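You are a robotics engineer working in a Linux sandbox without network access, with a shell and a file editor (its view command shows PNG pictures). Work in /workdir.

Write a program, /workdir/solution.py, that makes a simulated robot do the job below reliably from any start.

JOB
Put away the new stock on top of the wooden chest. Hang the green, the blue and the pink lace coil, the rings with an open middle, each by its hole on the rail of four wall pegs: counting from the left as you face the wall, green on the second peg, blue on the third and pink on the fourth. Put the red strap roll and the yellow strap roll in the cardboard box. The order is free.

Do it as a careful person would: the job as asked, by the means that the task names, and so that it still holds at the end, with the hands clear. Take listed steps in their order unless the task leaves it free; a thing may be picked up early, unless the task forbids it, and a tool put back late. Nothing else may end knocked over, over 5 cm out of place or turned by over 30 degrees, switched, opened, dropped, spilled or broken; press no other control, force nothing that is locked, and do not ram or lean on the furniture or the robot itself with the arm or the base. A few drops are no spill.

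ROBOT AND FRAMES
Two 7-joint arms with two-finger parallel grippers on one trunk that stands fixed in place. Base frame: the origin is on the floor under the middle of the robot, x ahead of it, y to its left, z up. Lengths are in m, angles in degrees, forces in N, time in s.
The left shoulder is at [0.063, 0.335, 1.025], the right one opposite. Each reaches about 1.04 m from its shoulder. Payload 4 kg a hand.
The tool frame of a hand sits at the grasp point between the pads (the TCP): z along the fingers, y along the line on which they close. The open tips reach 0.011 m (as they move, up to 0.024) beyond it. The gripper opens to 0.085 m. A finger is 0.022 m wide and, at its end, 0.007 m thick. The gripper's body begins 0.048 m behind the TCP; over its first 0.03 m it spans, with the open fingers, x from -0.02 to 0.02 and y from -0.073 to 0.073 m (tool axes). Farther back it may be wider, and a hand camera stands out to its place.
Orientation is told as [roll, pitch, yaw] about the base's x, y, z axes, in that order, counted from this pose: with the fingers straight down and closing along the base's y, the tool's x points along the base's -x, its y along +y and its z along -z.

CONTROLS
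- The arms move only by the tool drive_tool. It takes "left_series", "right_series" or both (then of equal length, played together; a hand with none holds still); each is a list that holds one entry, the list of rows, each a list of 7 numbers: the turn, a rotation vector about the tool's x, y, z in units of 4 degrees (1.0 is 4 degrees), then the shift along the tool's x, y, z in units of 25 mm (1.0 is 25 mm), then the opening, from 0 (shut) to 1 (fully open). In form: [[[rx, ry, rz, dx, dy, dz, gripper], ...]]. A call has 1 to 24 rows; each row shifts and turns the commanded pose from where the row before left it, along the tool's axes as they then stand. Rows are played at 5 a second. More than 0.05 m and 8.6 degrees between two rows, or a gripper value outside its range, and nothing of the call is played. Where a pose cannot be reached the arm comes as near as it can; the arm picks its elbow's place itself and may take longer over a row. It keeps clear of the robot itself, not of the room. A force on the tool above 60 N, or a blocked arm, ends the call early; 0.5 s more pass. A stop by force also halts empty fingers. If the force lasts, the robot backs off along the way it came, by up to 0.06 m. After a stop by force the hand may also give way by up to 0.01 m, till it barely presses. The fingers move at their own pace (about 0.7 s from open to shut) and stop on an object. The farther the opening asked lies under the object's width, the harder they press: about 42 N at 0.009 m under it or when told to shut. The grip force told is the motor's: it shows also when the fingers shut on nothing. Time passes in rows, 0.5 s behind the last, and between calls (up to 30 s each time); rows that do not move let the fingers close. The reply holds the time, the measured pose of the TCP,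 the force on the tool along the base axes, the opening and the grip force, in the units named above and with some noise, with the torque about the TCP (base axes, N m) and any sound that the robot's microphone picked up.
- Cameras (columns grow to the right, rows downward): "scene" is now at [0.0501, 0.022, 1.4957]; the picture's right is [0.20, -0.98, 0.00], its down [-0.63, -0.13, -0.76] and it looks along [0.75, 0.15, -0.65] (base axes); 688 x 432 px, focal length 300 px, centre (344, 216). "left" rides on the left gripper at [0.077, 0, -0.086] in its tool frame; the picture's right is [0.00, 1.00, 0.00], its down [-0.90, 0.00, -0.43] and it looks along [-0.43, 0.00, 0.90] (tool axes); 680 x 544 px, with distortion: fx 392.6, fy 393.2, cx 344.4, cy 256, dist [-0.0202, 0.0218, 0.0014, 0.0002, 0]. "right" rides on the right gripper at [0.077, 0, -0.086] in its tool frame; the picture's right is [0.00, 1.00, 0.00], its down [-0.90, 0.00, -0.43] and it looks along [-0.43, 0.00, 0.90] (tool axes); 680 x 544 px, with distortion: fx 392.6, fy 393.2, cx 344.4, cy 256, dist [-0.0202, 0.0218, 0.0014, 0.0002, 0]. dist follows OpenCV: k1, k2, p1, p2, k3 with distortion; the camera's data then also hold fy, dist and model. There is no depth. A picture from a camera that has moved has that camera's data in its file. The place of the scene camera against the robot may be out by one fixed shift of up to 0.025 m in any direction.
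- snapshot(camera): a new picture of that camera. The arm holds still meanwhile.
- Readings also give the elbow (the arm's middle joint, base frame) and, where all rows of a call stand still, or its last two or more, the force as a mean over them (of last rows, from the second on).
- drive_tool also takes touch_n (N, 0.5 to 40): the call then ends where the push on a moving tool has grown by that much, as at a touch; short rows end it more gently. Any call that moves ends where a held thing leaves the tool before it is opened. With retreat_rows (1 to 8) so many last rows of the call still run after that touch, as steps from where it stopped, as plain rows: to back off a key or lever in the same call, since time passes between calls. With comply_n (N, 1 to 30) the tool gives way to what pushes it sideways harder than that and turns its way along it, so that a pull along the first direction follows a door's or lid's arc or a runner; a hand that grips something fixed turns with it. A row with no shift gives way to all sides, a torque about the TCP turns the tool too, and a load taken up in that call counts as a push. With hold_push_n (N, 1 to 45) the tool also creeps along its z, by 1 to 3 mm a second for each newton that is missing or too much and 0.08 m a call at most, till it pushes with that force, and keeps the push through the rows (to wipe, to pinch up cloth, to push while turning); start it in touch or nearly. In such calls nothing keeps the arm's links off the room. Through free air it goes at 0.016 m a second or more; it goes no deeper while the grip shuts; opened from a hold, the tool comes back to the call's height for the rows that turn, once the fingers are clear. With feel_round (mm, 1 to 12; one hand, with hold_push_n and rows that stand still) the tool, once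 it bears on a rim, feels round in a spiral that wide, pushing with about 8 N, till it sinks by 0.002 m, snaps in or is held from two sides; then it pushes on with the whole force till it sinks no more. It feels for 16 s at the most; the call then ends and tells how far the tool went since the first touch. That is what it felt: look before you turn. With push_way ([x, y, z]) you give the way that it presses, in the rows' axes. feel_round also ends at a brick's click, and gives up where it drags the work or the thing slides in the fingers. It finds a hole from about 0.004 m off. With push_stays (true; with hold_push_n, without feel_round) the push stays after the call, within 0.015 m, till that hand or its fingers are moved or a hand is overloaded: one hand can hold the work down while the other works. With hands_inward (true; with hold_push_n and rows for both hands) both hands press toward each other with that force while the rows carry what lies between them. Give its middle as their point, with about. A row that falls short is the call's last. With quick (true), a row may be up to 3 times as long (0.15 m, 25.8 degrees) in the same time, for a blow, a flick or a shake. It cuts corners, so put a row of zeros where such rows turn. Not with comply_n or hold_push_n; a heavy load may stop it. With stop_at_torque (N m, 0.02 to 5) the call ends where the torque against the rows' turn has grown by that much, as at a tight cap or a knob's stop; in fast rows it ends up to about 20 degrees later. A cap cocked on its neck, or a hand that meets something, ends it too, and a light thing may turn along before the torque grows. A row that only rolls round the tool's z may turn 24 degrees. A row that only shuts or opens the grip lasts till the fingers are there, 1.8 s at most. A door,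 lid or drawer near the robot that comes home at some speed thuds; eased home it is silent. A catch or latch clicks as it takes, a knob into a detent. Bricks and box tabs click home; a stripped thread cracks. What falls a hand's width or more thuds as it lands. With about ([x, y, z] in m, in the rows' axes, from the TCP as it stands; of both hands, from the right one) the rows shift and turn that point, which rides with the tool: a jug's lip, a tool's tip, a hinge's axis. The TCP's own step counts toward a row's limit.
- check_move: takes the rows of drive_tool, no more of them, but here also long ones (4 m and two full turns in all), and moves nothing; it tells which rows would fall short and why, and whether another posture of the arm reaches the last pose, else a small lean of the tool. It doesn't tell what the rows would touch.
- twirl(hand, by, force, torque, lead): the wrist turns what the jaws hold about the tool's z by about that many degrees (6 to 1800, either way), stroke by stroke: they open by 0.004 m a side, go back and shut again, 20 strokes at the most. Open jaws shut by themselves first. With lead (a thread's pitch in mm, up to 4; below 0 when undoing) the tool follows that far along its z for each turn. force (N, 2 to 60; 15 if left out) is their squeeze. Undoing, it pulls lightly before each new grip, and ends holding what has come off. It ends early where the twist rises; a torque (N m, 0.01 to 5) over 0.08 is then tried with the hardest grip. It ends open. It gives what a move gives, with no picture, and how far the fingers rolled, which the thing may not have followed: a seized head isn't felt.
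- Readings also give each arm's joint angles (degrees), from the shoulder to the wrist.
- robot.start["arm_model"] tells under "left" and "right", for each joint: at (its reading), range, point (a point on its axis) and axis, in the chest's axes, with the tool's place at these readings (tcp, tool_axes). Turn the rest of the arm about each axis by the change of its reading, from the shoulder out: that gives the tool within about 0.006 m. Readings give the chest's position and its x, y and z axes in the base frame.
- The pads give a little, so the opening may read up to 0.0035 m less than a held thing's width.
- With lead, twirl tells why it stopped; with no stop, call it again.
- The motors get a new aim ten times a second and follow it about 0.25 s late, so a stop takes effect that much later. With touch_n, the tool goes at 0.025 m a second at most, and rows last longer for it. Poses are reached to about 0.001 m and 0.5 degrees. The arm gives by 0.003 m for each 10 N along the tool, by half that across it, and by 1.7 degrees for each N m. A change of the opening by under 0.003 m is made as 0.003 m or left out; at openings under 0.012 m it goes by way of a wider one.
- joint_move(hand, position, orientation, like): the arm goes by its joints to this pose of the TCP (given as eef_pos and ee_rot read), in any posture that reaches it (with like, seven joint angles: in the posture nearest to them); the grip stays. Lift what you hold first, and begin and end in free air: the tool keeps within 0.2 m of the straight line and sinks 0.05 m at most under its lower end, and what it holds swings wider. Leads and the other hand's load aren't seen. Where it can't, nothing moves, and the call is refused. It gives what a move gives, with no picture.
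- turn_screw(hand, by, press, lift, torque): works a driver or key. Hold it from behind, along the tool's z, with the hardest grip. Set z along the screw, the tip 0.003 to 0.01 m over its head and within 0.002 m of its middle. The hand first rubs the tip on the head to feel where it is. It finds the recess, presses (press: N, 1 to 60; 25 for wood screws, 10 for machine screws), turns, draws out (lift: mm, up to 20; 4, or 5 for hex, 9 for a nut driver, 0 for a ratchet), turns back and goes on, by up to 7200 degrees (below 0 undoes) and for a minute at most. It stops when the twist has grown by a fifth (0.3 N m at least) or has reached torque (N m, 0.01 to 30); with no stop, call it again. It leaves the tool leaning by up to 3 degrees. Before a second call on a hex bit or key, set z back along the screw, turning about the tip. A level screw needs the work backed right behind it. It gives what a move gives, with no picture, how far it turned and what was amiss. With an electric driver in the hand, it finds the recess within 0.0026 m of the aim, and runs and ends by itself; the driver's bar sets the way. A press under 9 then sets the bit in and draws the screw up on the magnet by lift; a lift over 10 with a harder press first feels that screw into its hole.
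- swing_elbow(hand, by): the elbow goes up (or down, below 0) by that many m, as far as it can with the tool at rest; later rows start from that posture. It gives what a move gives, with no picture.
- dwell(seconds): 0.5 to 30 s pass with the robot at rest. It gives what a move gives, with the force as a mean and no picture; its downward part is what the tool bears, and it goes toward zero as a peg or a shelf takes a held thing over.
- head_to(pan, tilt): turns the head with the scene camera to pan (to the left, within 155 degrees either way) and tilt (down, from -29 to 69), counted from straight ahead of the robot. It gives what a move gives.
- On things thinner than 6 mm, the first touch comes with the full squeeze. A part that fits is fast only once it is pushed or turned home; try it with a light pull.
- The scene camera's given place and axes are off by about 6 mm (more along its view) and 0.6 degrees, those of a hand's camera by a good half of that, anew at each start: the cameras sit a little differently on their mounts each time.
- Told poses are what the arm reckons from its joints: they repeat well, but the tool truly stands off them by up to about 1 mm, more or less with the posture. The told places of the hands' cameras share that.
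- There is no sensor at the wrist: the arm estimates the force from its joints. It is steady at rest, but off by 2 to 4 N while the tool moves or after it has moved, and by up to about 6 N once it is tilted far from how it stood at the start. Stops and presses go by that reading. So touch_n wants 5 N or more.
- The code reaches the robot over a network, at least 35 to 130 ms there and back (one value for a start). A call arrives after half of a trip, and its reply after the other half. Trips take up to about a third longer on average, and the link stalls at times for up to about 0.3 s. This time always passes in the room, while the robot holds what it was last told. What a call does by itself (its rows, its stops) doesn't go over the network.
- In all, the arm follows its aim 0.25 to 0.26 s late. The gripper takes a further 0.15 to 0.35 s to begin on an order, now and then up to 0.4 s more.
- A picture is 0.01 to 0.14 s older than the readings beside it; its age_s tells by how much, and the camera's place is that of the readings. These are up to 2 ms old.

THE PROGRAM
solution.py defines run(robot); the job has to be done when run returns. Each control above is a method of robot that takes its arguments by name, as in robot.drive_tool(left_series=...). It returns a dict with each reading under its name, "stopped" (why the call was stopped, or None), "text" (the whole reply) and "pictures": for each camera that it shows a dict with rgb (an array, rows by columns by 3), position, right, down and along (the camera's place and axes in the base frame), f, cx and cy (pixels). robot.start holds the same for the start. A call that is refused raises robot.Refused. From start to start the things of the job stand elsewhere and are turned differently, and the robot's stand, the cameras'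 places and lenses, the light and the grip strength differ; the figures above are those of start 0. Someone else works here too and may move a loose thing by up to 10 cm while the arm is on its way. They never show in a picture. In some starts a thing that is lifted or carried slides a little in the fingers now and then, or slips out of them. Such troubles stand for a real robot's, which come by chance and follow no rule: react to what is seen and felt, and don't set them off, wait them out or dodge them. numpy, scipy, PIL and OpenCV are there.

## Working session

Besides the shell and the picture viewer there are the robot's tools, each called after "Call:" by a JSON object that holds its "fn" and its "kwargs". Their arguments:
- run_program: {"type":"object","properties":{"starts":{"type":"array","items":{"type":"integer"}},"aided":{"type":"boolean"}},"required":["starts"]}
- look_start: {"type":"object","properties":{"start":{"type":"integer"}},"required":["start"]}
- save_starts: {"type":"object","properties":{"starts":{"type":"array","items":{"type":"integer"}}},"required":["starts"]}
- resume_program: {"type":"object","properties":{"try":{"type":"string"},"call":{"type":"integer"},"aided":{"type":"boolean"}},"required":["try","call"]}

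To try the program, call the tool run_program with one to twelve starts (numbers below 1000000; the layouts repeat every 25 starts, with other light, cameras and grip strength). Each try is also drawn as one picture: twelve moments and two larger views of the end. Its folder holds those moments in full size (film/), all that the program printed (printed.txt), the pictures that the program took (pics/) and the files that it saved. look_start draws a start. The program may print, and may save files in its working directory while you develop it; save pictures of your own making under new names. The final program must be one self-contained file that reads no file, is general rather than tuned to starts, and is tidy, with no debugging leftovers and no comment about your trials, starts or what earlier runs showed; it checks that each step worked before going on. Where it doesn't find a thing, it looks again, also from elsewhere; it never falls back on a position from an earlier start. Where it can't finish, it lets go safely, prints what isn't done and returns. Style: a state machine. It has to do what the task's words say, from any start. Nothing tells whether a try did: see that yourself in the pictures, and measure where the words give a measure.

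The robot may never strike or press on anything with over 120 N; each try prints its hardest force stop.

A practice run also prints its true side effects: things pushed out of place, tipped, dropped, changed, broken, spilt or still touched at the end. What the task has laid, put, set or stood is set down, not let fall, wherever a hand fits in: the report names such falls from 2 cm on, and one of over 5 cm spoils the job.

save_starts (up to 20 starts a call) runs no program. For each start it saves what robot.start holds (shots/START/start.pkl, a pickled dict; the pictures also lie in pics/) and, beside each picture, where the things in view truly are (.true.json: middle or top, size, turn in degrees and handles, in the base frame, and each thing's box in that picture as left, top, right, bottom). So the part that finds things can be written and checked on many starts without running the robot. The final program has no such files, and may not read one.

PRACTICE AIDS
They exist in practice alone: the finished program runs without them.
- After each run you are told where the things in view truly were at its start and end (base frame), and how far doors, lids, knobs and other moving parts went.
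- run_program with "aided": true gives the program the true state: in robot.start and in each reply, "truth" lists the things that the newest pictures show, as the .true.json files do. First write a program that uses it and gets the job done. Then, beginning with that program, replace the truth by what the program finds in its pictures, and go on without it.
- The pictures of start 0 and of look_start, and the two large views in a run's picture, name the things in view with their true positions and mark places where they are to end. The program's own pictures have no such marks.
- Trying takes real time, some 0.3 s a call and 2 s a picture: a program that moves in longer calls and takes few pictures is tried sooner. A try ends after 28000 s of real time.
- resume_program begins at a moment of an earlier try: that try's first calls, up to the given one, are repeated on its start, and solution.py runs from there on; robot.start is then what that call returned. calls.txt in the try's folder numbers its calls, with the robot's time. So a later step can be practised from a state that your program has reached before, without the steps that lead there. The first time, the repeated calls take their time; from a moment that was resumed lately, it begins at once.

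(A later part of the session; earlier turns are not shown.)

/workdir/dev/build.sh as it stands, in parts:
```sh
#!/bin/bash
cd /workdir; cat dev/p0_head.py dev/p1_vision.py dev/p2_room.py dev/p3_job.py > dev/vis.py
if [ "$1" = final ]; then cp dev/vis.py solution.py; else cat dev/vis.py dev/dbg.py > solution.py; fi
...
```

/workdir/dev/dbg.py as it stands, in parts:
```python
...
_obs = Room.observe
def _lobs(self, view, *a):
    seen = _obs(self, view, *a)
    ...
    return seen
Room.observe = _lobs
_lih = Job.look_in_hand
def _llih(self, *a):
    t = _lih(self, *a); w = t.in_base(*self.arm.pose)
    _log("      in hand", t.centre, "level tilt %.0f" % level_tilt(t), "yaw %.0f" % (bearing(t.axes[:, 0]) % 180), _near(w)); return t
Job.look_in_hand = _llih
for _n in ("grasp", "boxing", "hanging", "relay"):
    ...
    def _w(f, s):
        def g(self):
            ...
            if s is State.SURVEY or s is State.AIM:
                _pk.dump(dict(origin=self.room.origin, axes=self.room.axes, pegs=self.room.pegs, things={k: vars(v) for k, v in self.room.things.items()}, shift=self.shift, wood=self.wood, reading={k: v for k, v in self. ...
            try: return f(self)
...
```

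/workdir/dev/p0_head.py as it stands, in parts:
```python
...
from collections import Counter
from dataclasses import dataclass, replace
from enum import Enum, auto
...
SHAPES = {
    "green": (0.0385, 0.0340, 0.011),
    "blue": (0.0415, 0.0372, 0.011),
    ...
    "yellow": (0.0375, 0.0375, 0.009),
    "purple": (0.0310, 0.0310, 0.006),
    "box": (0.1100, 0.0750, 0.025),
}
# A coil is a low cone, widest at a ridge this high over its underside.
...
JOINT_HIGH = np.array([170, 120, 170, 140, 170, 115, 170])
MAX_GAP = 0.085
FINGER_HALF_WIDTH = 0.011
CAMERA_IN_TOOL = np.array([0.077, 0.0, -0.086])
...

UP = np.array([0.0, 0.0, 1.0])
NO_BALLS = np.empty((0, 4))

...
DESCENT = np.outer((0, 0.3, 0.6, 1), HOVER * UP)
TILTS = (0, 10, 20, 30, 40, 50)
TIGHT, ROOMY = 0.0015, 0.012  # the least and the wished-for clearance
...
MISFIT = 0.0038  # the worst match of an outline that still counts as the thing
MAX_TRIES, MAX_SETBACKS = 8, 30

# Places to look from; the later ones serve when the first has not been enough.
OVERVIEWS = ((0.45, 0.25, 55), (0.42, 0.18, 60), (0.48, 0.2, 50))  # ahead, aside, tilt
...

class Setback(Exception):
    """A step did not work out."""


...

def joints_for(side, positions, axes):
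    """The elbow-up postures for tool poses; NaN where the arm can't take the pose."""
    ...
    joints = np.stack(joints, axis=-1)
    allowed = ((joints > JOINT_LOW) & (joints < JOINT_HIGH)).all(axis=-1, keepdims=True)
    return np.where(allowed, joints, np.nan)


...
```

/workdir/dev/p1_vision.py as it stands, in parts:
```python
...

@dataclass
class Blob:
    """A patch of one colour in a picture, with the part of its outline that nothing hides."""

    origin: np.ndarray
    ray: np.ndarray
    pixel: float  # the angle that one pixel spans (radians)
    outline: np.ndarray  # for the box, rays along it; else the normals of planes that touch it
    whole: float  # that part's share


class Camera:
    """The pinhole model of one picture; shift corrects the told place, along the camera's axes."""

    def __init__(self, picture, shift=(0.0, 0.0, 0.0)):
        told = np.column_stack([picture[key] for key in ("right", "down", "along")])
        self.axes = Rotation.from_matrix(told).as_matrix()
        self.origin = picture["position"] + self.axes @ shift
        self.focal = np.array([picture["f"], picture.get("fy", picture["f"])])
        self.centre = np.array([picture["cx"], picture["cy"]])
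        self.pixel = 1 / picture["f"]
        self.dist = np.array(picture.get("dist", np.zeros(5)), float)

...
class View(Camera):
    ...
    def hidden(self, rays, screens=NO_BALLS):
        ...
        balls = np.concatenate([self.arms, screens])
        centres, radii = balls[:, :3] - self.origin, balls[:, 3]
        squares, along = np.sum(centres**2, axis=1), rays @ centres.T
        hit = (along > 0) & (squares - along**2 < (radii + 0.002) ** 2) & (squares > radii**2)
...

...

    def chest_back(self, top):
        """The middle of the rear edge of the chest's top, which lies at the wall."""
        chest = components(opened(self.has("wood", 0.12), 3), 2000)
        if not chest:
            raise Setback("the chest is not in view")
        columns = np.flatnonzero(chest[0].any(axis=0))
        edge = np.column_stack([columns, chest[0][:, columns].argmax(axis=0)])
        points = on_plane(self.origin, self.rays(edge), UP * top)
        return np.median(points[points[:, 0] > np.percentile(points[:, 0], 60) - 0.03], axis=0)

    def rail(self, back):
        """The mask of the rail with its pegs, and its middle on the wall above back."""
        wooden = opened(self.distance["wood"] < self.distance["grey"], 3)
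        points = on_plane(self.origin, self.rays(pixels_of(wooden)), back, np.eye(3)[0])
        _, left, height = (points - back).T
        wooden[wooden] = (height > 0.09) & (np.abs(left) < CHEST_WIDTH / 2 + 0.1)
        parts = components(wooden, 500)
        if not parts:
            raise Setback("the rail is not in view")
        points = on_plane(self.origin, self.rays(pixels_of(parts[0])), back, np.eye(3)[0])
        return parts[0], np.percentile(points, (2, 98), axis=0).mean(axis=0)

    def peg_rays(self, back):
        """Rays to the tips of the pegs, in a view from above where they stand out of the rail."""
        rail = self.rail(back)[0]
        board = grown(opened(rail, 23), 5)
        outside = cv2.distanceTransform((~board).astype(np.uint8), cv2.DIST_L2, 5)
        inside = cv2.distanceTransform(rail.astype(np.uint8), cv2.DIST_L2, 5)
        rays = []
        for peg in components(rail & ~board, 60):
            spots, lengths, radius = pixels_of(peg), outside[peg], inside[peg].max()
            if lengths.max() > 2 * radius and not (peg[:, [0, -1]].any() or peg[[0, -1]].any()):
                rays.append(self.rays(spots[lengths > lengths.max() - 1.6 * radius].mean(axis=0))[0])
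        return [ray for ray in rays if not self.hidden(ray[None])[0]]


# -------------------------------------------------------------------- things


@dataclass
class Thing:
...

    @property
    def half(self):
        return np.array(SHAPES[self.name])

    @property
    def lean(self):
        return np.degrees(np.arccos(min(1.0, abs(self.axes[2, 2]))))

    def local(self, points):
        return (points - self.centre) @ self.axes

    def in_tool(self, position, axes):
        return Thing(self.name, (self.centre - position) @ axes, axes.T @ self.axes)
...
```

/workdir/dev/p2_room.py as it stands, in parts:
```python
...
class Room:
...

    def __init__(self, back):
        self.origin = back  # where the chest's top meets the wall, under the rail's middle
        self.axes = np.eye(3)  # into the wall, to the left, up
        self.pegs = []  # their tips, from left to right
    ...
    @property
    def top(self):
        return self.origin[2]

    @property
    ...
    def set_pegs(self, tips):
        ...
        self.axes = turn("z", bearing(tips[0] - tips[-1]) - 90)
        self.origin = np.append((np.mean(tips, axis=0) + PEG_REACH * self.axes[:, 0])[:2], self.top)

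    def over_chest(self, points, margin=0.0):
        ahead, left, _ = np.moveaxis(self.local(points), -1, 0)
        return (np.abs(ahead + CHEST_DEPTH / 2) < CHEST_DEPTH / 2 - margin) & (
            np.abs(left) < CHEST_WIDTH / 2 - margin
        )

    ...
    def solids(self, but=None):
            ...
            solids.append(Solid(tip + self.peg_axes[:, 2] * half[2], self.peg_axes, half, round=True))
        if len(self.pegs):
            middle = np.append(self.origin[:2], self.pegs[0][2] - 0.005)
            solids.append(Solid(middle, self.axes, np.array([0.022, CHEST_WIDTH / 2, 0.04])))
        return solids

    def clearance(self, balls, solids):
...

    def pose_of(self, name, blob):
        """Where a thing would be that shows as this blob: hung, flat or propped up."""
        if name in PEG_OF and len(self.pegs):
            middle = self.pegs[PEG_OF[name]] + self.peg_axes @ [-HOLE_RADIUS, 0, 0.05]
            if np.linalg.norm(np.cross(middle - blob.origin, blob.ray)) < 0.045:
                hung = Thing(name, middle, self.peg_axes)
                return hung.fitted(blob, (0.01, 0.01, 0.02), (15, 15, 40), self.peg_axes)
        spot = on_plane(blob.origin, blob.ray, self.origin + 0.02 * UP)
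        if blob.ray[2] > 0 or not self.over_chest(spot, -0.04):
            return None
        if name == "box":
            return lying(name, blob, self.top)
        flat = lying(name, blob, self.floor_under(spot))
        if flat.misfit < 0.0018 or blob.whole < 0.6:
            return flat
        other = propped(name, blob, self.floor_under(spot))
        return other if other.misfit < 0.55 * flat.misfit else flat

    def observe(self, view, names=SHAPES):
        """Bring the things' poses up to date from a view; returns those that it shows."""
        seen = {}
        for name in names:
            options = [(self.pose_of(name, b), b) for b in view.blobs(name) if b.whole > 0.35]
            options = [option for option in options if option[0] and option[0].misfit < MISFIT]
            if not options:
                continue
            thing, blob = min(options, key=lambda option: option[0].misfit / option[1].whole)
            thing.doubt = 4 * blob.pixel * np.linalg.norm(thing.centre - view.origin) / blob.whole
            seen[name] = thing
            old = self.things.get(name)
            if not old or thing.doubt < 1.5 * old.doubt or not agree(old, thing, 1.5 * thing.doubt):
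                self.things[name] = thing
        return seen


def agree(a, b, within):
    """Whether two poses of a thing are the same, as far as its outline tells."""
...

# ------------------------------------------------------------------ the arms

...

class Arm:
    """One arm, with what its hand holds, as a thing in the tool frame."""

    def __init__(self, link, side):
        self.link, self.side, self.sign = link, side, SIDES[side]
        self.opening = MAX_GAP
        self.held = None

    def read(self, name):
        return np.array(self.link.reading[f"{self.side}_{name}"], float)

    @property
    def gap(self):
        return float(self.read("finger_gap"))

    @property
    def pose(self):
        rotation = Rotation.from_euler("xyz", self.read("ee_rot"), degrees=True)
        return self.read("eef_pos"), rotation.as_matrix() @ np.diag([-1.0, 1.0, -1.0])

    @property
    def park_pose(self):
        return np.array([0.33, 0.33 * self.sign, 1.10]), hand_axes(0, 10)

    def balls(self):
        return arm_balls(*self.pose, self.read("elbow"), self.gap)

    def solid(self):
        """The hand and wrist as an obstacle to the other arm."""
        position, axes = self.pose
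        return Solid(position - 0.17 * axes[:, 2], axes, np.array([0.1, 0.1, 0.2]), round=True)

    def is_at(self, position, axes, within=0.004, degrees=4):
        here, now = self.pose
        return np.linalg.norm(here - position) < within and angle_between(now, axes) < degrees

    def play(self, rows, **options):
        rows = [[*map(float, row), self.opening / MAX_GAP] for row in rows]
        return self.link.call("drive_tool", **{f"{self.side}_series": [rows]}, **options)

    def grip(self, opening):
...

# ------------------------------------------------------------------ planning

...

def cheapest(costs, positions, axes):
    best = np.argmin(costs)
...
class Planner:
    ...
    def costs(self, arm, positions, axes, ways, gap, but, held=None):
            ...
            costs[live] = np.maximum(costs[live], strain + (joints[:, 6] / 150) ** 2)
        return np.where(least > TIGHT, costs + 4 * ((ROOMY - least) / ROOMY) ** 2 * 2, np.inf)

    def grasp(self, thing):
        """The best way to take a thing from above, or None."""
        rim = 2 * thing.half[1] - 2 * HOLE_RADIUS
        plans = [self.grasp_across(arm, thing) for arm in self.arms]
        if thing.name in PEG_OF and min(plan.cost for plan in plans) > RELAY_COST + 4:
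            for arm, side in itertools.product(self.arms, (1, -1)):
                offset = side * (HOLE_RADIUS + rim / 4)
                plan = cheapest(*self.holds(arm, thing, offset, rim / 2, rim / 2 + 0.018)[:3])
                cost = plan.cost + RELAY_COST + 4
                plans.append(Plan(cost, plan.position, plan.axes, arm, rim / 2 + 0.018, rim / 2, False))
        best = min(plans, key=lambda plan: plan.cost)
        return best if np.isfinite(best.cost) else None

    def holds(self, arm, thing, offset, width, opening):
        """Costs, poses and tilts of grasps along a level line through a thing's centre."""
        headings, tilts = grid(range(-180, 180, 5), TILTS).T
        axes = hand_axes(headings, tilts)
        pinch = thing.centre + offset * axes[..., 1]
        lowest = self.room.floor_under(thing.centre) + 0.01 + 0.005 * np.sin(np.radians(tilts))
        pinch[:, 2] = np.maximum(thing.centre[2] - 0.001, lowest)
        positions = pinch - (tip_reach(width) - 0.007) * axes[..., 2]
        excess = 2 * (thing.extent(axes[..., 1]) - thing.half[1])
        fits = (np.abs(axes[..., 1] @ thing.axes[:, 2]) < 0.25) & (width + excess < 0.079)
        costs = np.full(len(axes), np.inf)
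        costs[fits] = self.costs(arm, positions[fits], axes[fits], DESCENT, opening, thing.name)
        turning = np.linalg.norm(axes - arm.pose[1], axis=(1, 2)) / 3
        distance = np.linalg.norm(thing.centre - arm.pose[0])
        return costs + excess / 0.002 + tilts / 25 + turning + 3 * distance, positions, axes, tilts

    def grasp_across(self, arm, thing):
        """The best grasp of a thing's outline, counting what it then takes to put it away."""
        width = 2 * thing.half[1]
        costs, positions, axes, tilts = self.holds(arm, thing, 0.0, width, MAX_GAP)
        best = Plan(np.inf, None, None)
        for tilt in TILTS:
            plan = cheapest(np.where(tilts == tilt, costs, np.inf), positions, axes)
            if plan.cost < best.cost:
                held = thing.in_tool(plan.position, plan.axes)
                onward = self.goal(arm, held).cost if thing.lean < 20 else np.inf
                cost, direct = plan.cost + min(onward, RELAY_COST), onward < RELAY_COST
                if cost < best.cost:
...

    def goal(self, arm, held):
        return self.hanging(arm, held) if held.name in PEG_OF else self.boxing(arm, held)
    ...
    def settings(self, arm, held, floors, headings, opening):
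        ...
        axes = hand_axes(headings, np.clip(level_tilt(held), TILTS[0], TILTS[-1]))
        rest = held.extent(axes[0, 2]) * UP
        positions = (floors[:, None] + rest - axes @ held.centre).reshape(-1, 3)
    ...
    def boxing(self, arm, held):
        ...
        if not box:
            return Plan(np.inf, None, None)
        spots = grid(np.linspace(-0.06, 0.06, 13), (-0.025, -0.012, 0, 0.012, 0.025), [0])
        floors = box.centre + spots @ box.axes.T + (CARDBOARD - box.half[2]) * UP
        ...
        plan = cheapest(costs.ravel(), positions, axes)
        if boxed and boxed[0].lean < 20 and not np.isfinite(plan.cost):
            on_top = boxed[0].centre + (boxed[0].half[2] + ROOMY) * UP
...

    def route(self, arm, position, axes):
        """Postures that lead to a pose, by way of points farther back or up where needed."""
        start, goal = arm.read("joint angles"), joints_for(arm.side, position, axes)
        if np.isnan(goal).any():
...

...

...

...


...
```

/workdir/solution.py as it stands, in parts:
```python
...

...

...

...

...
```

```bash
cd /workdir/dev; python3 - <<'EOF'
def sub(path, old, new):
    s=open(path).read(); assert s.count(old)==1, (path, old, s.count(old)); open(path,'w').write(s.replace(old,new))
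def between(path, a, b, new):
    s=open(path).read(); i=s.index(a); j=s.index(b,i) if b else len(s); open(path,'w').write(s[:i]+new+s[j:])
p='p2_room.py'
sub(p,'''        centres, radii = balls
        ahead''','''        centres, radii = balls[..., :3], balls[..., 3]
        ahead''')
between(p,'    def pose_of(','# ------------------------------------------------------------------ the arms','''    def pose_of(self, name, blob):
        """Where a thing would be that shows as this blob: hung, flat or propped up."""
        if name in PEG_OF and len(self.pegs):
            middle = self.pegs[PEG_OF[name]] + self.peg_axes @ [-HOLE_RADIUS, 0, THREADED]
            if np.linalg.norm(np.cross(middle - blob.origin, blob.ray)) < 0.045:
                hung = Thing(name, middle, self.peg_axes @ turn("x", 180))
                return hung.fitted(blob, (0.01, 0.01, 0.02), (15, 15, 40), self.peg_axes)
        spot = on_plane(blob.origin, blob.ray, self.origin + 0.02 * UP)
        if blob.ray[2] > 0 or not self.over_chest(spot, margin=0.04):
            return None
        if name == "box":
            return lying(name, blob, self.top, self.things.get(name))
        flat = lying(name, blob, self.floor_under(spot))
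        if flat.misfit < MISFIT / 2 or blob.whole < 0.6:
            return flat
        other = propped(name, blob, self.floor_under(spot))
        return other if other.misfit < 0.55 * flat.misfit else flat

    def observe(self, view, but=None):
        """Bring the things' poses up to date from a view; returns the names of those it shows."""
        seen = {}
        for name in (name for name in SHAPES if name != but):
            box = seen.get("box", self.things.get("box"))
            blobs = view.blobs(name, box.balls() if box else NO_BALLS)
            poses = [self.pose_of(name, blob) for blob in blobs if blob.whole > 0.3]
            poses = [pose for pose in poses if pose and pose.is_plausible]
            if not poses:
                continue
            seen[name] = new = min(poses, key=lambda pose: pose.misfit * pose.doubt)
            old = self.things.get(name)
            if not old or new.doubt < 1.5 * old.doubt or new.offset(old) > 1.5 * new.doubt:
                self.things[name] = new
        return set(seen)


''')
sub(p,'''        return (np.abs(ahead + CHEST_DEPTH / 2) < CHEST_DEPTH / 2 - margin) & (
            np.abs(left) < CHEST_WIDTH / 2 - margin
        )''','''        return -CHEST_DEPTH - margin < ahead < margin and abs(left) < CHEST_WIDTH / 2 + margin''')
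sub(p,'''    def over_chest(self, points, margin=0.0):
        ahead, left, _ = np.moveaxis(self.local(points), -1, 0)''','''    def over_chest(self, point, margin):
        ahead, left, _ = self.local(point)''')
between(p,'class Arm:','# ------------------------------------------------------------------ planning','''class Arm:
    """One arm, with what its hand holds, as a thing in the tool frame."""

    def __init__(self, link, side):
        self.link, self.side, self.sign = link, side, SIDES[side]
        self.opening = MAX_GAP
        self.held = None

    def read(self, name):
        return np.array(self.link.reading[f"{self.side}_{name}"], float)

    @property
    def gap(self):
        return float(self.read("finger_gap"))

    @property
    def joints(self):
        return self.read("joint angles")

    @property
    def pose(self):
        rotation = Rotation.from_euler("xyz", self.read("ee_rot"), degrees=True)
        return self.read("eef_pos"), rotation.as_matrix() @ AXES_AT_ZERO

    @property
    def park_pose(self):
        return PARK * [1, self.sign, 1], hand_axes(0, 10)

    @property
    def is_twisted(self):
        """Whether the arm has left the kind of posture that the plans count on."""
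        return not np.abs(self.joints - joints_for(self.side, *self.pose)).max() < 60

    def balls(self):
        return arm_balls(*self.pose, self.read("elbow"), self.gap)

    def solid(self):
        """The hand and wrist as an obstacle to the other arm."""
        position, axes = self.pose
        return Solid(position - 0.17 * axes[:, 2], axes, np.array([0.1, 0.1, 0.2]), round=True)

    def is_at(self, position, axes, within=0.008, degrees=4):
        here, now = self.pose
        return np.linalg.norm(here - position) < within and angle_between(now, axes) < degrees

    def check_arrival(self, position, axes):
        if not self.is_at(position, axes):
            raise Setback(f"the {self.side} arm fell short")

    def play(self, rows, touch=None):
        arguments = {"touch_n": touch} if touch else {}
        arguments[f"{self.side}_series"] = [np.insert(rows, 6, self.opening / MAX_GAP, 1).tolist()]
        return self.link.call("drive_tool", **arguments)

    def grip(self, opening):
        self.opening = opening
        self.play(np.zeros((3, 6)))

    def follow(self, positions, axes, touch=None):
        """Take the tool through these poses; returns whether a touch of that force ended it."""
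        here, now = self.pose
        before = np.insert(axes[:-1], 0, now, axis=0)
        shifts = np.einsum("ni,nij->nj", np.diff(positions, axis=0, prepend=[here]), before)
        rows = np.column_stack([turn_between(before, axes) / ROW_TURN, shifts / ROW_SHIFT])
        for first in range(0, len(rows), MAX_ROWS):
            if self.play(rows[first : first + MAX_ROWS], touch):
                return True
        self.check_arrival(positions[-1], axes[-1])
        return False

    def slide(self, position, axes=None, step=0.02, touch=None):
        """Go straight to a pose; returns whether a touch of that force ended the move."""
        here, now = self.pose
        rotation = turn_between(now, now if axes is None else axes)
        count = int(max(np.linalg.norm(position - here) / step, np.linalg.norm(rotation) / 6)) + 1
        shares = np.linspace(0, 1, count + 1)[1:, None]
        turns = Rotation.from_rotvec(shares * rotation, degrees=True).as_matrix()
        return self.follow(here + shares * (position - here), now @ turns, touch)

    def swing(self, posture):
        """Go to a posture with the tool on a straight line, and keep the elbow up."""
        positions, axes, _ = pose_for(self.side, straight_path(self.side, self.joints, posture, 21))
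        step = np.linalg.norm(np.diff(positions, axis=0), axis=1).max()
        count = int(20 * max(step / 0.035, angle_between(axes[:-1], axes[1:]).max() / 7)) + 2
        path = straight_path(self.side, self.joints, posture, count)
        positions, axes, elbows = pose_for(self.side, path[1:])
        self.follow(positions, axes)
        if np.linalg.norm(self.read("elbow") - elbows[-1]) > 0.06:
            self.link.call("swing_elbow", hand=self.side, by=0.2)

    def untwist(self):
        """Take the usual posture for parking, by the joints."""
        position, axes = self.park_pose
        self.link.call(
            "joint_move",
            hand=self.side,
            position=position.tolist(),
            orientation=Rotation.from_matrix(axes @ AXES_AT_ZERO).as_euler("xyz", True).tolist(),
            like=joints_for(self.side, position, axes).tolist(),
        )


''')
between(p,'    def grasp(self, thing):','    def goal(self','''    def grasp(self, thing):
        """The best way to take a thing from above, or None."""
        plans = [self.grasp_across(arm, thing) for arm in self.arms]
        if thing.name in PEG_OF and min(plan.cost for plan in plans) > 2 * RELAY_COST:
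            plans += [self.grasp_by_wall(arm, thing, side) for arm in self.arms for side in (1, -1)]
        best = min(plans, key=lambda plan: plan.cost)
        return best if best.is_possible else None

    def holds(self, arm, thing, aside, width, opening, tilts):
        """Costs, poses and tilts of grasps along a level line through a thing's centre.

        The pads reach as far down as the floor allows, to get past a coil's ridge.
        The more they tilt, the nearer to their lower corners they pinch.
        """
        headings, tilts = grid(range(-180, 180, 5), tilts).T
        axes, slant = hand_axes(headings, tilts), np.radians(tilts)
        pinch = thing.centre + aside * axes[..., 1]
        pinch[:, 2] = max(thing.centre[2] - 0.008, self.room.floor_under(thing.centre) + RIDGE)
        from_side = FINGER_HALF_WIDTH - 0.007 * np.minimum(tilts / 25, 1)
        from_tip = (RIDGE - from_side * np.sin(slant)) / np.cos(slant)
        in_tool = np.column_stack([from_side - FINGER_HALF_WIDTH, 0 * tilts, tip_reach(width) - from_tip])
        positions = pinch - np.einsum("nij,nj->ni", axes, in_tool)

        excess = thing.extent(axes[..., 1]) + thing.extent(-axes[..., 1]) - 2 * thing.half[1]
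        fits = (np.abs(axes[..., 1] @ thing.axes[:, 2]) < 0.25) & (width + excess < MAX_GAP - 0.005)
        costs = np.full(len(axes), np.inf)
        costs[fits] = self.costs(arm, positions[fits], axes[fits], DESCENT, opening, thing.name)
        costs += excess / 0.002 + tilts / (6 if thing.name in PEG_OF else 25)
        costs += np.linalg.norm(axes - arm.pose[1], axis=(1, 2)) / 3
        return costs + 3 * np.linalg.norm(thing.centre - arm.pose[0]), positions, axes, tilts

    def grasp_across(self, arm, thing):
        """The best grasp of a thing's outline, counting what it then takes to put it away."""
        width = 2 * thing.half[1]
        costs, positions, axes, tilts = self.holds(arm, thing, 0, width, MAX_GAP, TILTS)
        best = Plan()
        for tilt in TILTS:
            plan = cheapest(np.where(tilts == tilt, costs, np.inf), positions, axes)
            if plan.cost < best.cost:
                held = thing.in_tool(plan.position, plan.axes)
                onward = self.goal(arm, held).cost if thing.lean < 20 else np.inf
                plan.cost += min(onward, RELAY_COST)
                if plan.cost < best.cost:
                    best = replace(plan, arm=arm, width=width, direct=onward < RELAY_COST)
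        return best

    def grasp_by_wall(self, arm, coil, side):
        """The best grasp with one finger in a coil's hole, for a coil that is hemmed in."""
        width = coil.half[1] - HOLE_RADIUS
        aside, opening = side * (HOLE_RADIUS + width / 2), width + 0.018
        plan = cheapest(*self.holds(arm, coil, aside, width, opening, TILTS[:2])[:3])
        plan.cost += 2 * RELAY_COST
        return replace(plan, arm=arm, opening=opening, width=width, direct=False)

''')
between(p,'@dataclass\nclass Plan:','def cheapest','''@dataclass
class Plan:
    """A tool pose at which to take or leave a thing."""

    cost: float = np.inf
    position: np.ndarray = None
    axes: np.ndarray = None
    arm: Arm = None
    opening: float = MAX_GAP  # of the fingers on the way in and out
    width: float = 0.0  # of what they close on
    direct: bool = True  # whether the thing can go to its goal in this grasp

    @property
    def is_possible(self):
        return np.isfinite(self.cost)

    @property
    def hover(self):
        return self.position + HOVER * UP, self.axes


''')
sub(p,'costs + 4 * ((ROOMY - least) / ROOMY) ** 2 * 2','costs + 8 * (1 - least / ROOMY) ** 2')
sub(p,'rest = held.extent(axes[0, 2]) * UP','rest = held.extent(-UP @ axes[0]) * UP')
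sub(p,'            return Plan(np.inf, None, None)\n','            return Plan()\n')
sub(p,'and not np.isfinite(plan.cost):','and not plan.is_possible:')
between(p,'    def route(self','def level_tilt','''    def route(self, arm, position, axes):
        """Postures that lead to a pose, by way of points farther back or up where needed."""
        goal = joints_for(arm.side, position, axes)
        if np.isnan(goal).any():
            raise Setback(f"the {arm.side} arm can't reach there")
        solids = self.obstacles(arm, arm.held and arm.held.name)

        def clearance(path):
            balls = arm_balls(*pose_for(arm.side, path), arm.gap, arm.held)
            return self.room.clearance(balls, solids).min()

        def detours(position, axes):
            postures = joints_for(arm.side, position + DETOURS, np.array([axes] * len(DETOURS)))
            return [[]] + [[posture] for posture in postures if not np.isnan(posture).any()]

        wanted = min(2 * ROOMY, clearance(np.array([arm.joints, goal])) - 0.004)
        routes = [a + b + [goal] for a in detours(*arm.pose) for b in detours(position, axes)]
        best, best_room = None, -np.inf
        for route in sorted(routes, key=len):
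            legs = itertools.pairwise([arm.joints, *route])
            path = np.concatenate([straight_path(arm.side, *leg, 25) for leg in legs])
            room = clearance(path) if within_limits(path).all() else min(clearance(path), 0)
            if room > best_room + 0.002:
                best, best_room = route, room
            if best_room > wanted:
                break
        if best_room < min(0, wanted):
            raise Setback(f"there is no clear way for the {arm.side} arm")
        return best


''')
p='p0_head.py'
sub(p,'''    allowed = ((joints > JOINT_LOW) & (joints < JOINT_HIGH)).all(axis=-1, keepdims=True)
    return np.where(allowed, joints, np.nan)
''','''    return np.where(within_limits(joints)[..., None], joints, np.nan)
''')
sub(p,'''def joints_for(''','''def within_limits(joints):
    return ((joints > JOINT_LOW) & (joints < JOINT_HIGH)).all(axis=-1)


def joints_for(''')
sub(p,'MAX_GAP = 0.085\n','''AXES_AT_ZERO = np.diag([-1.0, 1.0, -1.0])  # the tool's, where roll, pitch and yaw read 0
ROW_TURN, ROW_SHIFT, MAX_ROWS = 4, 0.025, 24
MAX_GAP = 0.085
''')
sub(p,'TILTS = (0','PARK = np.array([0.33, 0.33, 1.10])  # of the left hand, out of the head\'s view of the chest\nTILTS = (0')
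sub(p,'MAX_TRIES, MAX_SETBACKS = 8, 30','MAX_TRIES, MAX_SETBACKS = 10, 40')
sub(p,'''    "green": (0.0385''','''    "box": (0.1100, 0.0750, 0.025),
    "green": (0.0385''')
sub(p,'''    "purple": (0.0310, 0.0310, 0.006),
    "box": (0.1100, 0.0750, 0.025),
''','''    "purple": (0.0310, 0.0310, 0.006),
''')
sub('p1_vision.py','''    def local(self, points):
        return (points - self.centre) @ self.axes

    def in_tool''','''    @property
    def is_plausible(self):
        """Whether it fits as well as the picture's grain lets one expect."""
        return self.misfit < (min(0.001 + self.doubt / 5, MISFIT) if self.name == "box" else MISFIT)

    def local(self, points):
        return (points - self.centre) @ self.axes

    def in_tool''')
EOF
cat > p3_job.py <<'EOF'
# ------------------------------------------------------------------- the job


class State(Enum):
    FIND_CHEST = auto()
    FIND_PEGS = auto()
    FEEL_TOP = auto()
    SURVEY = auto()
    CHOOSE = auto()
    SEARCH = auto()
    AIM = auto()
    GRASP = auto()
    HANG = auto()
    BOX = auto()
    RELAY = auto()
    RECOVER = auto()
    FINISH = auto()


class Job:
    """The state machine: each state is the method of its name, and returns the next state."""

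    def __init__(self, robot):
        self.link = Link(robot)
        self.arms = [Arm(self.link, side) for side in SIDES]
        self.arm = self.arms[0]  # the one at work
        self.shift = {}  # by camera: the error in its told place
        self.wood = {}  # by camera: the wood's tint
        self.room = self.planner = None
        self.stage = State.FIND_CHEST  # where to go on after a setback
        self.tries = Counter()  # by thing and by stage
        self.seen = set()  # the things that have been seen since the last one was handled
        self.lookouts = []  # the places from which to look for the others
        self.target = self.plan = None  # the thing in work, and its grasp

    def run(self):
        state, setbacks = self.stage, 0
        while state:
            try:
                state = getattr(self, state.name.lower())()
            except Setback as setback:
                print(f"{state.name}: {setback}")
                setbacks += 1
                state = State.RECOVER if setbacks < MAX_SETBACKS else State.FINISH

    def attempt(self, options):
        """Count a try at the present stage, and take the next of these options for it."""
        self.tries[self.stage] += 1
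        return options[(self.tries[self.stage] - 1) % len(options)]

    # ---- moving and looking

    def travel(self, arm, position, axes):
        if arm is not self.arm:
            self.park(self.arm)
            self.arm = arm
        if arm.is_at(position, axes, within=0.03, degrees=12):
            arm.slide(position, axes)
        elif self.planner:
            for posture in self.planner.route(arm, position, axes):
                arm.swing(posture)
        else:
            arm.swing(joints_for(arm.side, position, axes))

    def park(self, arm):
        if not arm.is_at(*arm.park_pose, within=0.02):
            try:
                self.travel(arm, *arm.park_pose)
            except Setback:
                if np.linalg.norm(arm.pose[0] - arm.park_pose[0]) > 0.1:
                    raise
        if arm.is_twisted or not arm.is_at(*arm.park_pose, within=0.02):
            arm.untwist()

    def view(self, camera):
        picture = self.link.picture(camera)
        if camera not in self.wood:
            self.wood[camera] = wood_tint(picture["rgb"])
            self.shift[camera] = finger_shift(picture) if camera in SIDES else np.zeros(3)
        arms = np.concatenate([arm.balls() for arm in self.arms])
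        return View(picture, self.shift[camera], self.wood[camera], arms)

    def view_from(self, arm, lens, heading, tilt):
        axes = hand_axes(heading, tilt)
        self.travel(arm, lens - axes @ CAMERA_IN_TOOL, axes)
        return self.view(arm.side)

    def between_fingers(self, thing, view):
        """How a thing that is expected at this pose in the tool frame really lies there."""
        position, axes = self.arm.pose
        expected = thing.in_base(position, axes)
        blobs = view.blobs(thing.name)
        fits = [expected.fitted(blob, (0.008, 0.002, 0.002), (3, 8, 20), axes) for blob in blobs]
        if not fits or not best_fit(fits).is_plausible:
            raise Setback(f"the {thing.name} one is not between the fingers as it should be")
        return best_fit(fits).in_tool(position, axes)

    def check_hold(self, view):
        """Measure the held thing anew; returns whether it sits as it did before."""
        arm = self.arm
        before, arm.held = arm.held, self.between_fingers(arm.held, view)
        return np.linalg.norm(arm.held.centre - before.centre) < 0.004

    # ---- measuring the room

    def find_chest(self):
        """Find the top's height from the things on it, with both hands' cameras, then the wall."""
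        ahead, aside, height, tilt = self.attempt(OVERVIEWS)
        views = [
            self.view_from(arm, np.array([ahead, aside * arm.sign, height]), -15 * arm.sign, tilt)
            for arm in self.arms
        ]
        top = top_height(views)
        self.park(self.arm)
        self.link.call("head_to", pan=0, tilt=35)
        head = self.view("scene")
        room = Room(head.rail_middle(top), top)
        for view in views:
            room.observe(view)
        lens = head.true_origin(room.things.values())
        self.shift["scene"] += (lens - head.origin) @ head.axes
        head.origin = lens
        room.set_rail(head.rail_middle(top))
        self.room, self.planner = room, Planner(room, self.arms)
        self.stage = State.FIND_PEGS
        return self.stage

    def find_pegs(self):
        """Triangulate the pegs' tips from views down on the rail."""
        room, (back, up) = self.room, self.attempt(PEG_VIEWS)
        sights = []
        for arm, aside in itertools.product(self.arms, (0.17, 0.05)):
            lens = room.rail + [-back, aside * arm.sign, up]
            view = self.view_from(arm, lens, -12 * arm.sign, 68)
            sights += [(view.origin, ray) for ray in view.peg_rays(room.origin)]
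        tip_plane = room.point([-PEG_REACH, 0, 0]), room.axes[:, 0]
        sights.sort(key=lambda sight: -on_plane(*sight, *tip_plane)[1])
        across = [on_plane(*sight, *tip_plane)[1] for sight in sights]
        groups = np.split(np.array(sights), np.flatnonzero(np.diff(across) < -0.04) + 1)
        tips = [crossing(group[:, 0], group[:, 1], 0.004) for group in groups if len(group) > 2]
        tips = np.array([tip for tip in tips if tip is not None])
        if len(tips) != PEG_COUNT or np.ptp(np.diff(tips, axis=0), axis=0).max() > 0.012:
            raise Setback("the pegs are not clearly seen")
        room.set_pegs(tips)
        self.stage = State.FEEL_TOP
        return self.stage

    def feel_top(self):
        """Touch a free spot of the top with shut fingers, for its exact height."""
        room, arm = self.room, self.attempt(self.arms[::-1])
        spots, costs = self.planner.free_spots()
        axes = np.array([hand_axes(room.heading, 0)] * len(spots))
        positions = spots + tip_reach(0) * UP
        costs += self.planner.costs(arm, positions, axes, DESCENT, MAX_GAP, None)
        plan = cheapest(costs, positions, axes)
        self.travel(arm, *plan.hover)
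        room.observe(self.view(arm.side))
        if not self.planner.costs(arm, plan.position[None], axes[:1], DESCENT, 0, None) < np.inf:
            raise Setback("the spot is no longer free")
        arm.grip(0)
        touched = self.lower(plan.position, 0.012, 0.015)
        height = arm.pose[0][2] - tip_reach(0)
        arm.slide(*plan.hover)
        arm.grip(MAX_GAP)
        if not touched or abs(height - room.top) > 0.009:
            raise Setback("the top was not felt where it was seen")
        room.set_top(height)
        self.stage = State.SURVEY
        return self.stage

    # ---- finding the next thing

    def survey(self):
        """With the arms out of the way, see from the head what lies where."""
        for arm in self.arms:
            self.park(arm)
        self.seen = self.room.observe(self.view("scene"))
        self.lookouts = list(itertools.product(SEARCH_VIEWS, self.arms))
        return State.CHOOSE

    def choose(self):
        """Pick a thing that is seen and not put away, or else look for those that are not seen."""
        open_work = [name for name in STOCK if self.tries[name] < MAX_TRIES]
        for name in sorted(open_work, key=lambda name: self.tries[name] // 3):
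            needed = {name} if name in PEG_OF else {name, "box"}
            if needed <= self.seen and not self.room.is_done(name):
                self.tries[name] += 1
                self.target = name
                return State.AIM
        if self.lookouts and not {"box", *open_work} <= self.seen:
            return State.SEARCH
        return State.FINISH

    def search(self):
        """Look from a hand for what the head doesn't see."""
        room, ((back, aside, height, tilt), arm) = self.room, self.lookouts.pop(0)
        lens = room.point([-back, aside * arm.sign, height])
        self.seen |= room.observe(self.view_from(arm, lens, room.heading - 12 * arm.sign, tilt))
        return State.CHOOSE

    # ---- taking a thing

    def aim(self):
        """Hover over the target until a second picture bears out the grasp planned from one."""
        name, room = self.target, self.room
        for look in range(8):
            planned = room.things[name]
            self.plan = plan = self.planner.grasp(planned)
            if not plan:
                raise Setback(f"there is no way to grasp the {name} one")
            self.travel(plan.arm, *plan.hover)
            if name not in room.observe(self.view(plan.arm.side)):
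                raise Setback(f"the {name} one is not under the hand")
            if look and room.things[name].offset(planned) < 0.0025:
                return State.GRASP
        raise Setback(f"the {name} one doesn't lie still")

    def grasp(self):
        """Go down round the target, close on it and lift it."""
        arm, plan, name = self.arm, self.plan, self.target
        if plan.opening != arm.opening:
            arm.grip(plan.opening)
        if arm.slide(plan.position, plan.axes, step=0.005, touch=GUARD):
            raise Setback("the fingers met something on the way down")
        expected = self.room.things[name].in_tool(*arm.pose)
        thing = self.between_fingers(expected, self.view(arm.side))
        if np.linalg.norm(thing.centre - expected.centre) > 0.007:
            raise Setback(f"the {name} one has moved")
        arm.grip(0)
        if abs(arm.gap - plan.width) > 0.008:
            raise Setback(f"the fingers closed to {arm.gap:.3f} m on the {name} one")
        if plan.opening == MAX_GAP:
            thing.centre[1] = 0  # the pads have centred it
        arm.held = thing
        del self.room.things[name]
        arm.slide(*plan.hover)
        if not plan.direct:
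            return State.RELAY
        return State.HANG if name in PEG_OF else State.BOX

    # ---- putting it away

    def hang(self):
        """Thread the held coil on its peg, lower it till the peg bears it, and let go."""
        arm = self.arm
        back = -STAND_OFF * self.room.peg_axes[:, 2]
        for _ in range(4):
            plan = self.planner.hanging(arm, arm.held)
            if not plan.is_possible:
                return State.RELAY
            if arm.is_at(plan.position + back, plan.axes, within=0.003, degrees=10):
                break
            self.travel(arm, plan.position + back, plan.axes)
            self.check_hold(self.view(arm.side))
        else:
            raise Setback("the coil doesn't sit still in the hand")
        if arm.slide(arm.pose[0] - back, step=0.005, touch=GENTLE):
            raise Setback("the coil met the peg's tip")
        self.check_hold(self.view(arm.side))
        if not arm.slide(arm.pose[0] - (HOLE_RADIUS + 0.007) * UP, step=0.001, touch=GENTLE):
            raise Setback("the peg does not bear the coil")
        self.release()
        arm.slide(arm.pose[0] + back)
        return State.SURVEY

    def box(self):
        """Carry the held roll over the box, wherever that stands by then, and set it down."""
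        arm, room = self.arm, self.room
        for _ in range(5):
            planned = dict(room.things)
            plan = self.planner.boxing(arm, arm.held)
            if not plan.is_possible:
                return State.RELAY
            self.travel(arm, *plan.hover)
            view = self.view(arm.side)
            steady = self.check_hold(view)
            seen = room.observe(view, but=self.target)
            if "box" not in seen and "box" not in room.observe(self.view("scene"), but=self.target):
                raise Setback("the box is not under the hand")
            shifts = [room.things[n].offset(planned[n]) for n in {"box", *ROLLS} & planned.keys()]
            if steady and max(shifts) < 0.005:
                self.set_down(plan)
                return State.SURVEY
        raise Setback("the box doesn't stand still")

    def relay(self):
        """Set the held thing down on a free spot, to be taken anew."""
        arm = self.arm
        for _ in range(3):
            plan = self.planner.relay(arm, arm.held, self.plan.opening)
            if not plan.is_possible:
                raise Setback("there is no free spot")
            if arm.is_at(*plan.hover):
                break
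            self.travel(arm, *plan.hover)
            self.room.observe(self.view(arm.side), but=self.target)
        self.set_down(Plan(0, arm.pose[0] - HOVER * UP, arm.pose[1]))
        return State.SURVEY

    def lower(self, position, above, below):
        """Go down till something is touched, slowly from just above a position to just below it."""
        if self.arm.slide(position + above * UP, step=0.005, touch=GUARD):
            return True
        return self.arm.slide(position - below * UP, step=0.001, touch=GENTLE)

    def set_down(self, plan):
        if not self.lower(plan.position, 0.008, 0.015):
            raise Setback("nothing bears the thing")
        if self.arm.pose[0][2] > plan.position[2] + 0.016:
            raise Setback("something is in the way")
        self.release()
        self.arm.slide(*plan.hover)

    def release(self):
        arm = self.arm
        held, arm.held = arm.held, None
        arm.grip(self.plan.opening)
        self.room.things[held.name] = replace(held.in_base(*arm.pose), doubt=0.004)
        if arm.gap < self.plan.opening - 0.004:
            raise Setback("the fingers did not open")

    # ---- when a step fails

    def back_off(self):
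        """Move the hand clear: up from the top, or back from the pegs."""
        arm, room = self.arm, self.room
        position, axes = arm.pose
        ahead, _, height = room.local(position)
        if height < HOVER:
            arm.slide(position + (HOVER + 0.02 - height) * UP)
        elif axes[2, 2] > -0.5 and ahead > -PEG_REACH - 0.05:
            arm.slide(position - (ahead + PEG_REACH + 0.06) * room.peg_axes[:, 2])

    def recover(self):
        """Get to a safe state, with empty and open hands, and take up the work again."""
        arm = self.arm
        if arm.held:
            arm.grip(0)
            if arm.gap < self.plan.width / 2:
                arm.held = None
        if not arm.held:
            arm.grip(max(arm.opening, min(arm.gap + 0.012, MAX_GAP)))
        if self.room:
            self.back_off()
        if arm.is_twisted:
            self.park(arm)
        if arm.held:
            return State.RELAY
        arm.grip(MAX_GAP)
        return self.stage if self.tries[self.stage] < MAX_TRIES else State.FINISH

    def finish(self):
        """Set down what is still held, take the hands clear and tell what is not done."""
        arm, room = self.arm, self.room
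        with suppress(Setback):
            if arm.held:
                self.back_off()
                self.relay()
        with suppress(Setback):
            if arm.held and self.lower(arm.pose[0] - room.local(arm.pose[0])[2] * UP, 0.05, 0):
                self.release()
                self.back_off()
        with suppress(Setback):
            self.park(arm)
        for name in STOCK:
            if not (room and room.is_done(name) and (name in self.seen or name in ROLLS)):
                print(f"Not done: the {name} {'lace coil' if name in PEG_OF else 'strap roll'}")


def run(robot):
    Job(robot).run()
EOF
python3 - <<'EOF'
import os; os.chdir('/workdir/dev')
def sub(path, old, new):
    s=open(path).read(); assert s.count(old)==1, (path, old, s.count(old)); open(path,'w').write(s.replace(old,new))
sub('p0_head.py','from dataclasses','from contextlib import suppress\nfrom dataclasses')
import numpy as np
# lens positions that equal the earlier tool positions
for a,s,t in ((0.45,0.25,55),(0.42,0.18,60),(0.48,0.2,50)):
    import vis; print(np.array([a,s,1.22])+vis.hand_axes(-15,t)@vis.CAMERA_IN_TOOL)
EOF
```

```text
[0.42461384 0.2568022  1.33240228]
[0.38524774 0.18931184 1.32968396]
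[0.46417314 0.2042408  1.33426516]
```

```bash
cd /workdir/dev; python3 - <<'EOF'
def sub(path, old, new):
    s=open(path).read(); assert s.count(old)==1, (path, old, s.count(old)); open(path,'w').write(s.replace(old,new))
def between(path, a, b, new):
    s=open(path).read(); i=s.index(a); j=s.index(b,i) if b else len(s); open(path,'w').write(s[:i]+new+s[j:])
between('p0_head.py','# Places to look from','class Setback','''# Places for a hand's camera; the later ones serve when the first has not been enough.
# Ahead, aside, up and the hand's tilt, in the base frame:
OVERVIEWS = ((0.425, 0.255, 1.33, 55), (0.385, 0.19, 1.33, 60), (0.465, 0.205, 1.33, 50))
# Back and up from the rail:
PEG_VIEWS = ((0.35, 0.305), (0.32, 0.31), (0.37, 0.29))
# Back from the wall, aside, up from the top, and the hand's tilt:
SEARCH_VIEWS = ((0.45, 0.22, 0.46, 55), (0.27, 0.2, 0.42, 45))


''')
p='p1_vision.py'
between(p,'    def chest_back','    def peg_rays','''    def chest_back(self, top):
        """The middle of the rear edge of the chest's top, which lies at the wall."""
        chest = components(opened(self.has("wood", 0.12), 3), 2000)
        if not chest:
            raise Setback("the chest is not in view")
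        columns = np.flatnonzero(chest[0].any(axis=0))
        edge = np.column_stack([columns, chest[0][:, columns].argmax(axis=0)])
        points = on_plane(self.origin, self.rays(edge), UP * top)
        return np.median(points[points[:, 0] > np.percentile(points[:, 0], 60) - 0.03], axis=0)

    def rail_mask(self, back):
        """The rail with its pegs: the wood on the wall above the chest's rear edge."""
        wooden = opened(self.distance["wood"] < self.distance["grey"], 3)
        points = on_plane(self.origin, self.rays(pixels_of(wooden)), back, AHEAD)
        _, left, height = (points - back).T
        wooden[wooden] = (height > 0.09) & (np.abs(left) < CHEST_WIDTH / 2 + 0.1)
        parts = components(wooden, 500)
        if not parts:
            raise Setback("the rail is not in view")
        return parts[0]

    def rail_middle(self, top):
        back = self.chest_back(top)
        points = on_plane(self.origin, self.rays(pixels_of(self.rail_mask(back))), back, AHEAD)
        return np.percentile(points, (2, 98), axis=0).mean(axis=0)

    def true_origin(self, things):
        """Where the lens really is, going by things whose places are known."""
        centres, rays = [], []
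        for thing in things:
            blobs = [] if thing.name == "box" else self.blobs(thing.name)
            if blobs:
                centres.append(thing.centre)
                rays.append(max(blobs, key=lambda blob: blob.ray @ (thing.centre - self.origin)).ray)
        origin = crossing(centres, rays, 0.008) if len(rays) > 2 else None
        if origin is None or np.linalg.norm(origin - self.origin) > 0.07:
            raise Setback("the head's picture doesn't match the hands'")
        return origin

''')
sub(p,'rail = self.rail(back)[0]','rail = self.rail_mask(back)')
sub(p,'''# -------------------------------------------------------------------- things
''','''def top_height(views):
    """The height of the chest's top, from the things on it that several views show."""
    heights = []
    for name in STOCK:
        blobs = [blob for view in views for blob in view.blobs(name)[:1] if blob.whole > 0.8]
        centre = crossing([blob.origin for blob in blobs], [blob.ray for blob in blobs], 0.006)
        heights += [] if centre is None else [centre[2] - SHAPES[name][2]]
    if len(heights) < 2 or np.ptp(heights) > 0.03:
        raise Setback("the things on the chest are not clearly seen")
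    return np.percentile(heights, 75)


# -------------------------------------------------------------------- things
''')
sub('p0_head.py','UP = np.array([0.0, 0.0, 1.0])\n','AHEAD, UP = np.array([1.0, 0.0, 0.0]), np.array([0.0, 0.0, 1.0])\n')
p='p2_room.py'
sub(p,'''    def __init__(self, back):
        self.origin = back  # where the chest's top meets the wall, under the rail's middle
''','''    def __init__(self, rail, top):
        self.rail = rail  # its middle, on the wall
        self.top = top  # the height of the chest's top
''')
sub(p,'''    def top(self):
        return self.origin[2]
''','''    def origin(self):
        """Where the chest's top meets the wall, under the rail's middle."""
        return np.append(self.rail[:2], self.top)
''')
sub(p,'''        self.origin = np.append((np.mean(tips, axis=0) + PEG_REACH * self.axes[:, 0])[:2], self.top)
''','''        self.rail = np.mean(tips, axis=0) + PEG_REACH * self.axes[:, 0] - 0.005 * UP

    def set_top(self, height):
        for thing in self.things.values():
            thing.centre[2] += height - self.top
        self.top = height
''')
sub(p,'''        if len(self.pegs):
            middle = np.append(self.origin[:2], self.pegs[0][2] - 0.005)
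            solids.append(Solid(middle, self.axes, np.array([0.022, CHEST_WIDTH / 2, 0.04])))
        return solids
''','''        return solids + [Solid(self.rail, self.axes, np.array([0.022, CHEST_WIDTH / 2, 0.04]))]
''')
p='p3_job.py'
sub(p,'room.set_rail(head.rail_middle(top))','room.rail = head.rail_middle(top)')
sub(p,'self.set_down(Plan(0, arm.pose[0] - HOVER * UP, arm.pose[1]))','self.set_down(plan)')
sub(p,'''        self.check_hold(self.view(arm.side))
        if not arm.slide(''','''        if not self.check_hold(self.view(arm.side)):
            raise Setback("the coil shifted at the peg")
        if not arm.slide(''')
p='dbg.py'
between(p,'def _lobs','Room.observe =','''def _lobs(self, view, *a, **k):
    before = dict(self.things); seen = _obs(self, view, *a, **k)
    for n in SHAPES:
        if n in seen: t = self.things[n]; _log("      seen", _fmt(t), "*" if before.get(n) is not t else "(kept)", _near(t))
    return seen
''')
sub(p,'_lih = Job.look_in_hand','_lih = Job.between_fingers'); sub(p,'Job.look_in_hand = _llih','Job.between_fingers = _llih')
sub(p,'_log("      in hand", t.centre,','_log("      in hand", t.centre, "mf?",')
sub(p,'"mf?",','')
sub(p,'origin=self.room.origin,','origin=self.room.origin, rail=self.room.rail,')
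EOF
./build.sh; cat t_plan.py
```

```text
1532 solution.py
import sys,pickle,time,json,glob; sys.path.insert(0,'/workdir/dev')
from vis import *
np.set_printoptions(precision=3,suppress=True,linewidth=200)
class FL:
    def __init__(s): s.reading={}
    def set(s,h,q,gap=0.085):
        p,A,e=pose_for(h,q); s.reading.update({h+'_eef_pos':p,h+'_ee_rot':Rotation.from_matrix(A@np.diag([-1.,1,-1])).as_euler('xyz',degrees=True),h+'_elbow':e,h+'_joint angles':q,h+'_finger_gap':gap})
def world(T):
    pg=np.array(T['second']['top']); wall=pg[0]+0.065
    room=Room(np.array([wall,pg[1]-0.08,0.86])); room.set_pegs(np.array([[wall-0.107,pg[1]+0.16-0.16*k,1.16] for k in range(4)]))
    for n in SHAPES:
        if n in T: room.things[n]=Thing(n,np.array(T[n]['centre']),turn('z',T[n]['yaw']))
    L=FL(); arms=[Arm(L,h) for h in SIDES]
    for a in arms: L.set(a.side,joints_for(a.side,*a.park_pose))
    return room,L,arms,Planner(room,arms)
def desc(p): return 'c%.1f h%.0f t%.0f'%(p.cost,(bearing(p.axes[:,1])+270)%360-180,np.degrees(np.arctan2(p.axes[2,0],-p.axes[2,2])))
def go(P,L,a,pos,ax,gap=0.085):
    try: r=P.route(a,pos,ax)
    except Setback as e: r=[joints_for(a.side,pos,ax)]; L.set(a.side,r[-1],gap); return '[NOROUTE]'
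    L.set(a.side,r[-1],gap); return '' if len(r)==1 else '[via%d]'%(len(r)-1)
def simulate(T,tag):
    room,L,arms,P=world(T); out=[]; t0=time.time()
    for n in STOCK:
        s=n[:3]+':'
        for k in range(3):
            p=P.grasp(room.things[n])
            if not p: s+=' NOGRASP'; break
            a=p.arm; s+=' %s%s%s %s'%(go(P,L,a,*p.hover),a.side[0].upper(),'w' if p.width<0.05 else '',desc(p))
            a.held=room.things.pop(n).in_tool(p.position,p.axes)
            g=P.goal(a,a.held) if p.direct else P.relay(a,a.held,p.opening)
            if g.position is None or not np.isfinite(g.cost): s+=' NOPLACE'; a.held=None; break
            hang=p.direct and n in PEG_OF
            s+=' >'+go(P,L,a,*((g.position-STAND_OFF*room.peg_axes[:,2],g.axes) if hang else g.hover))+('' if p.direct else 'RELAY ')+desc(g)
            room.things[n]=a.held.in_base(g.position,g.axes); a.held=None
            if n in ROLLS and p.direct: s+=' @%s'%np.round(room.things['box'].local(room.things[n].centre)*1e3).astype(int)
            s+=go(P,L,a,*a.park_pose)
            if p.direct: break
        out.append(s)
    print(tag,'%.0fs'%(time.time()-t0),' | '.join(out))
if __name__=='__main__':
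    import os
    if not os.path.exists('dev/truths.pkl'):
        from data import *
        pickle.dump({i:truth_of(r) for i,r in all_runs().items()},open('dev/truths.pkl','wb'))
    for i,T in pickle.load(open('dev/truths.pkl','rb')).items(): simulate(T,i)
```

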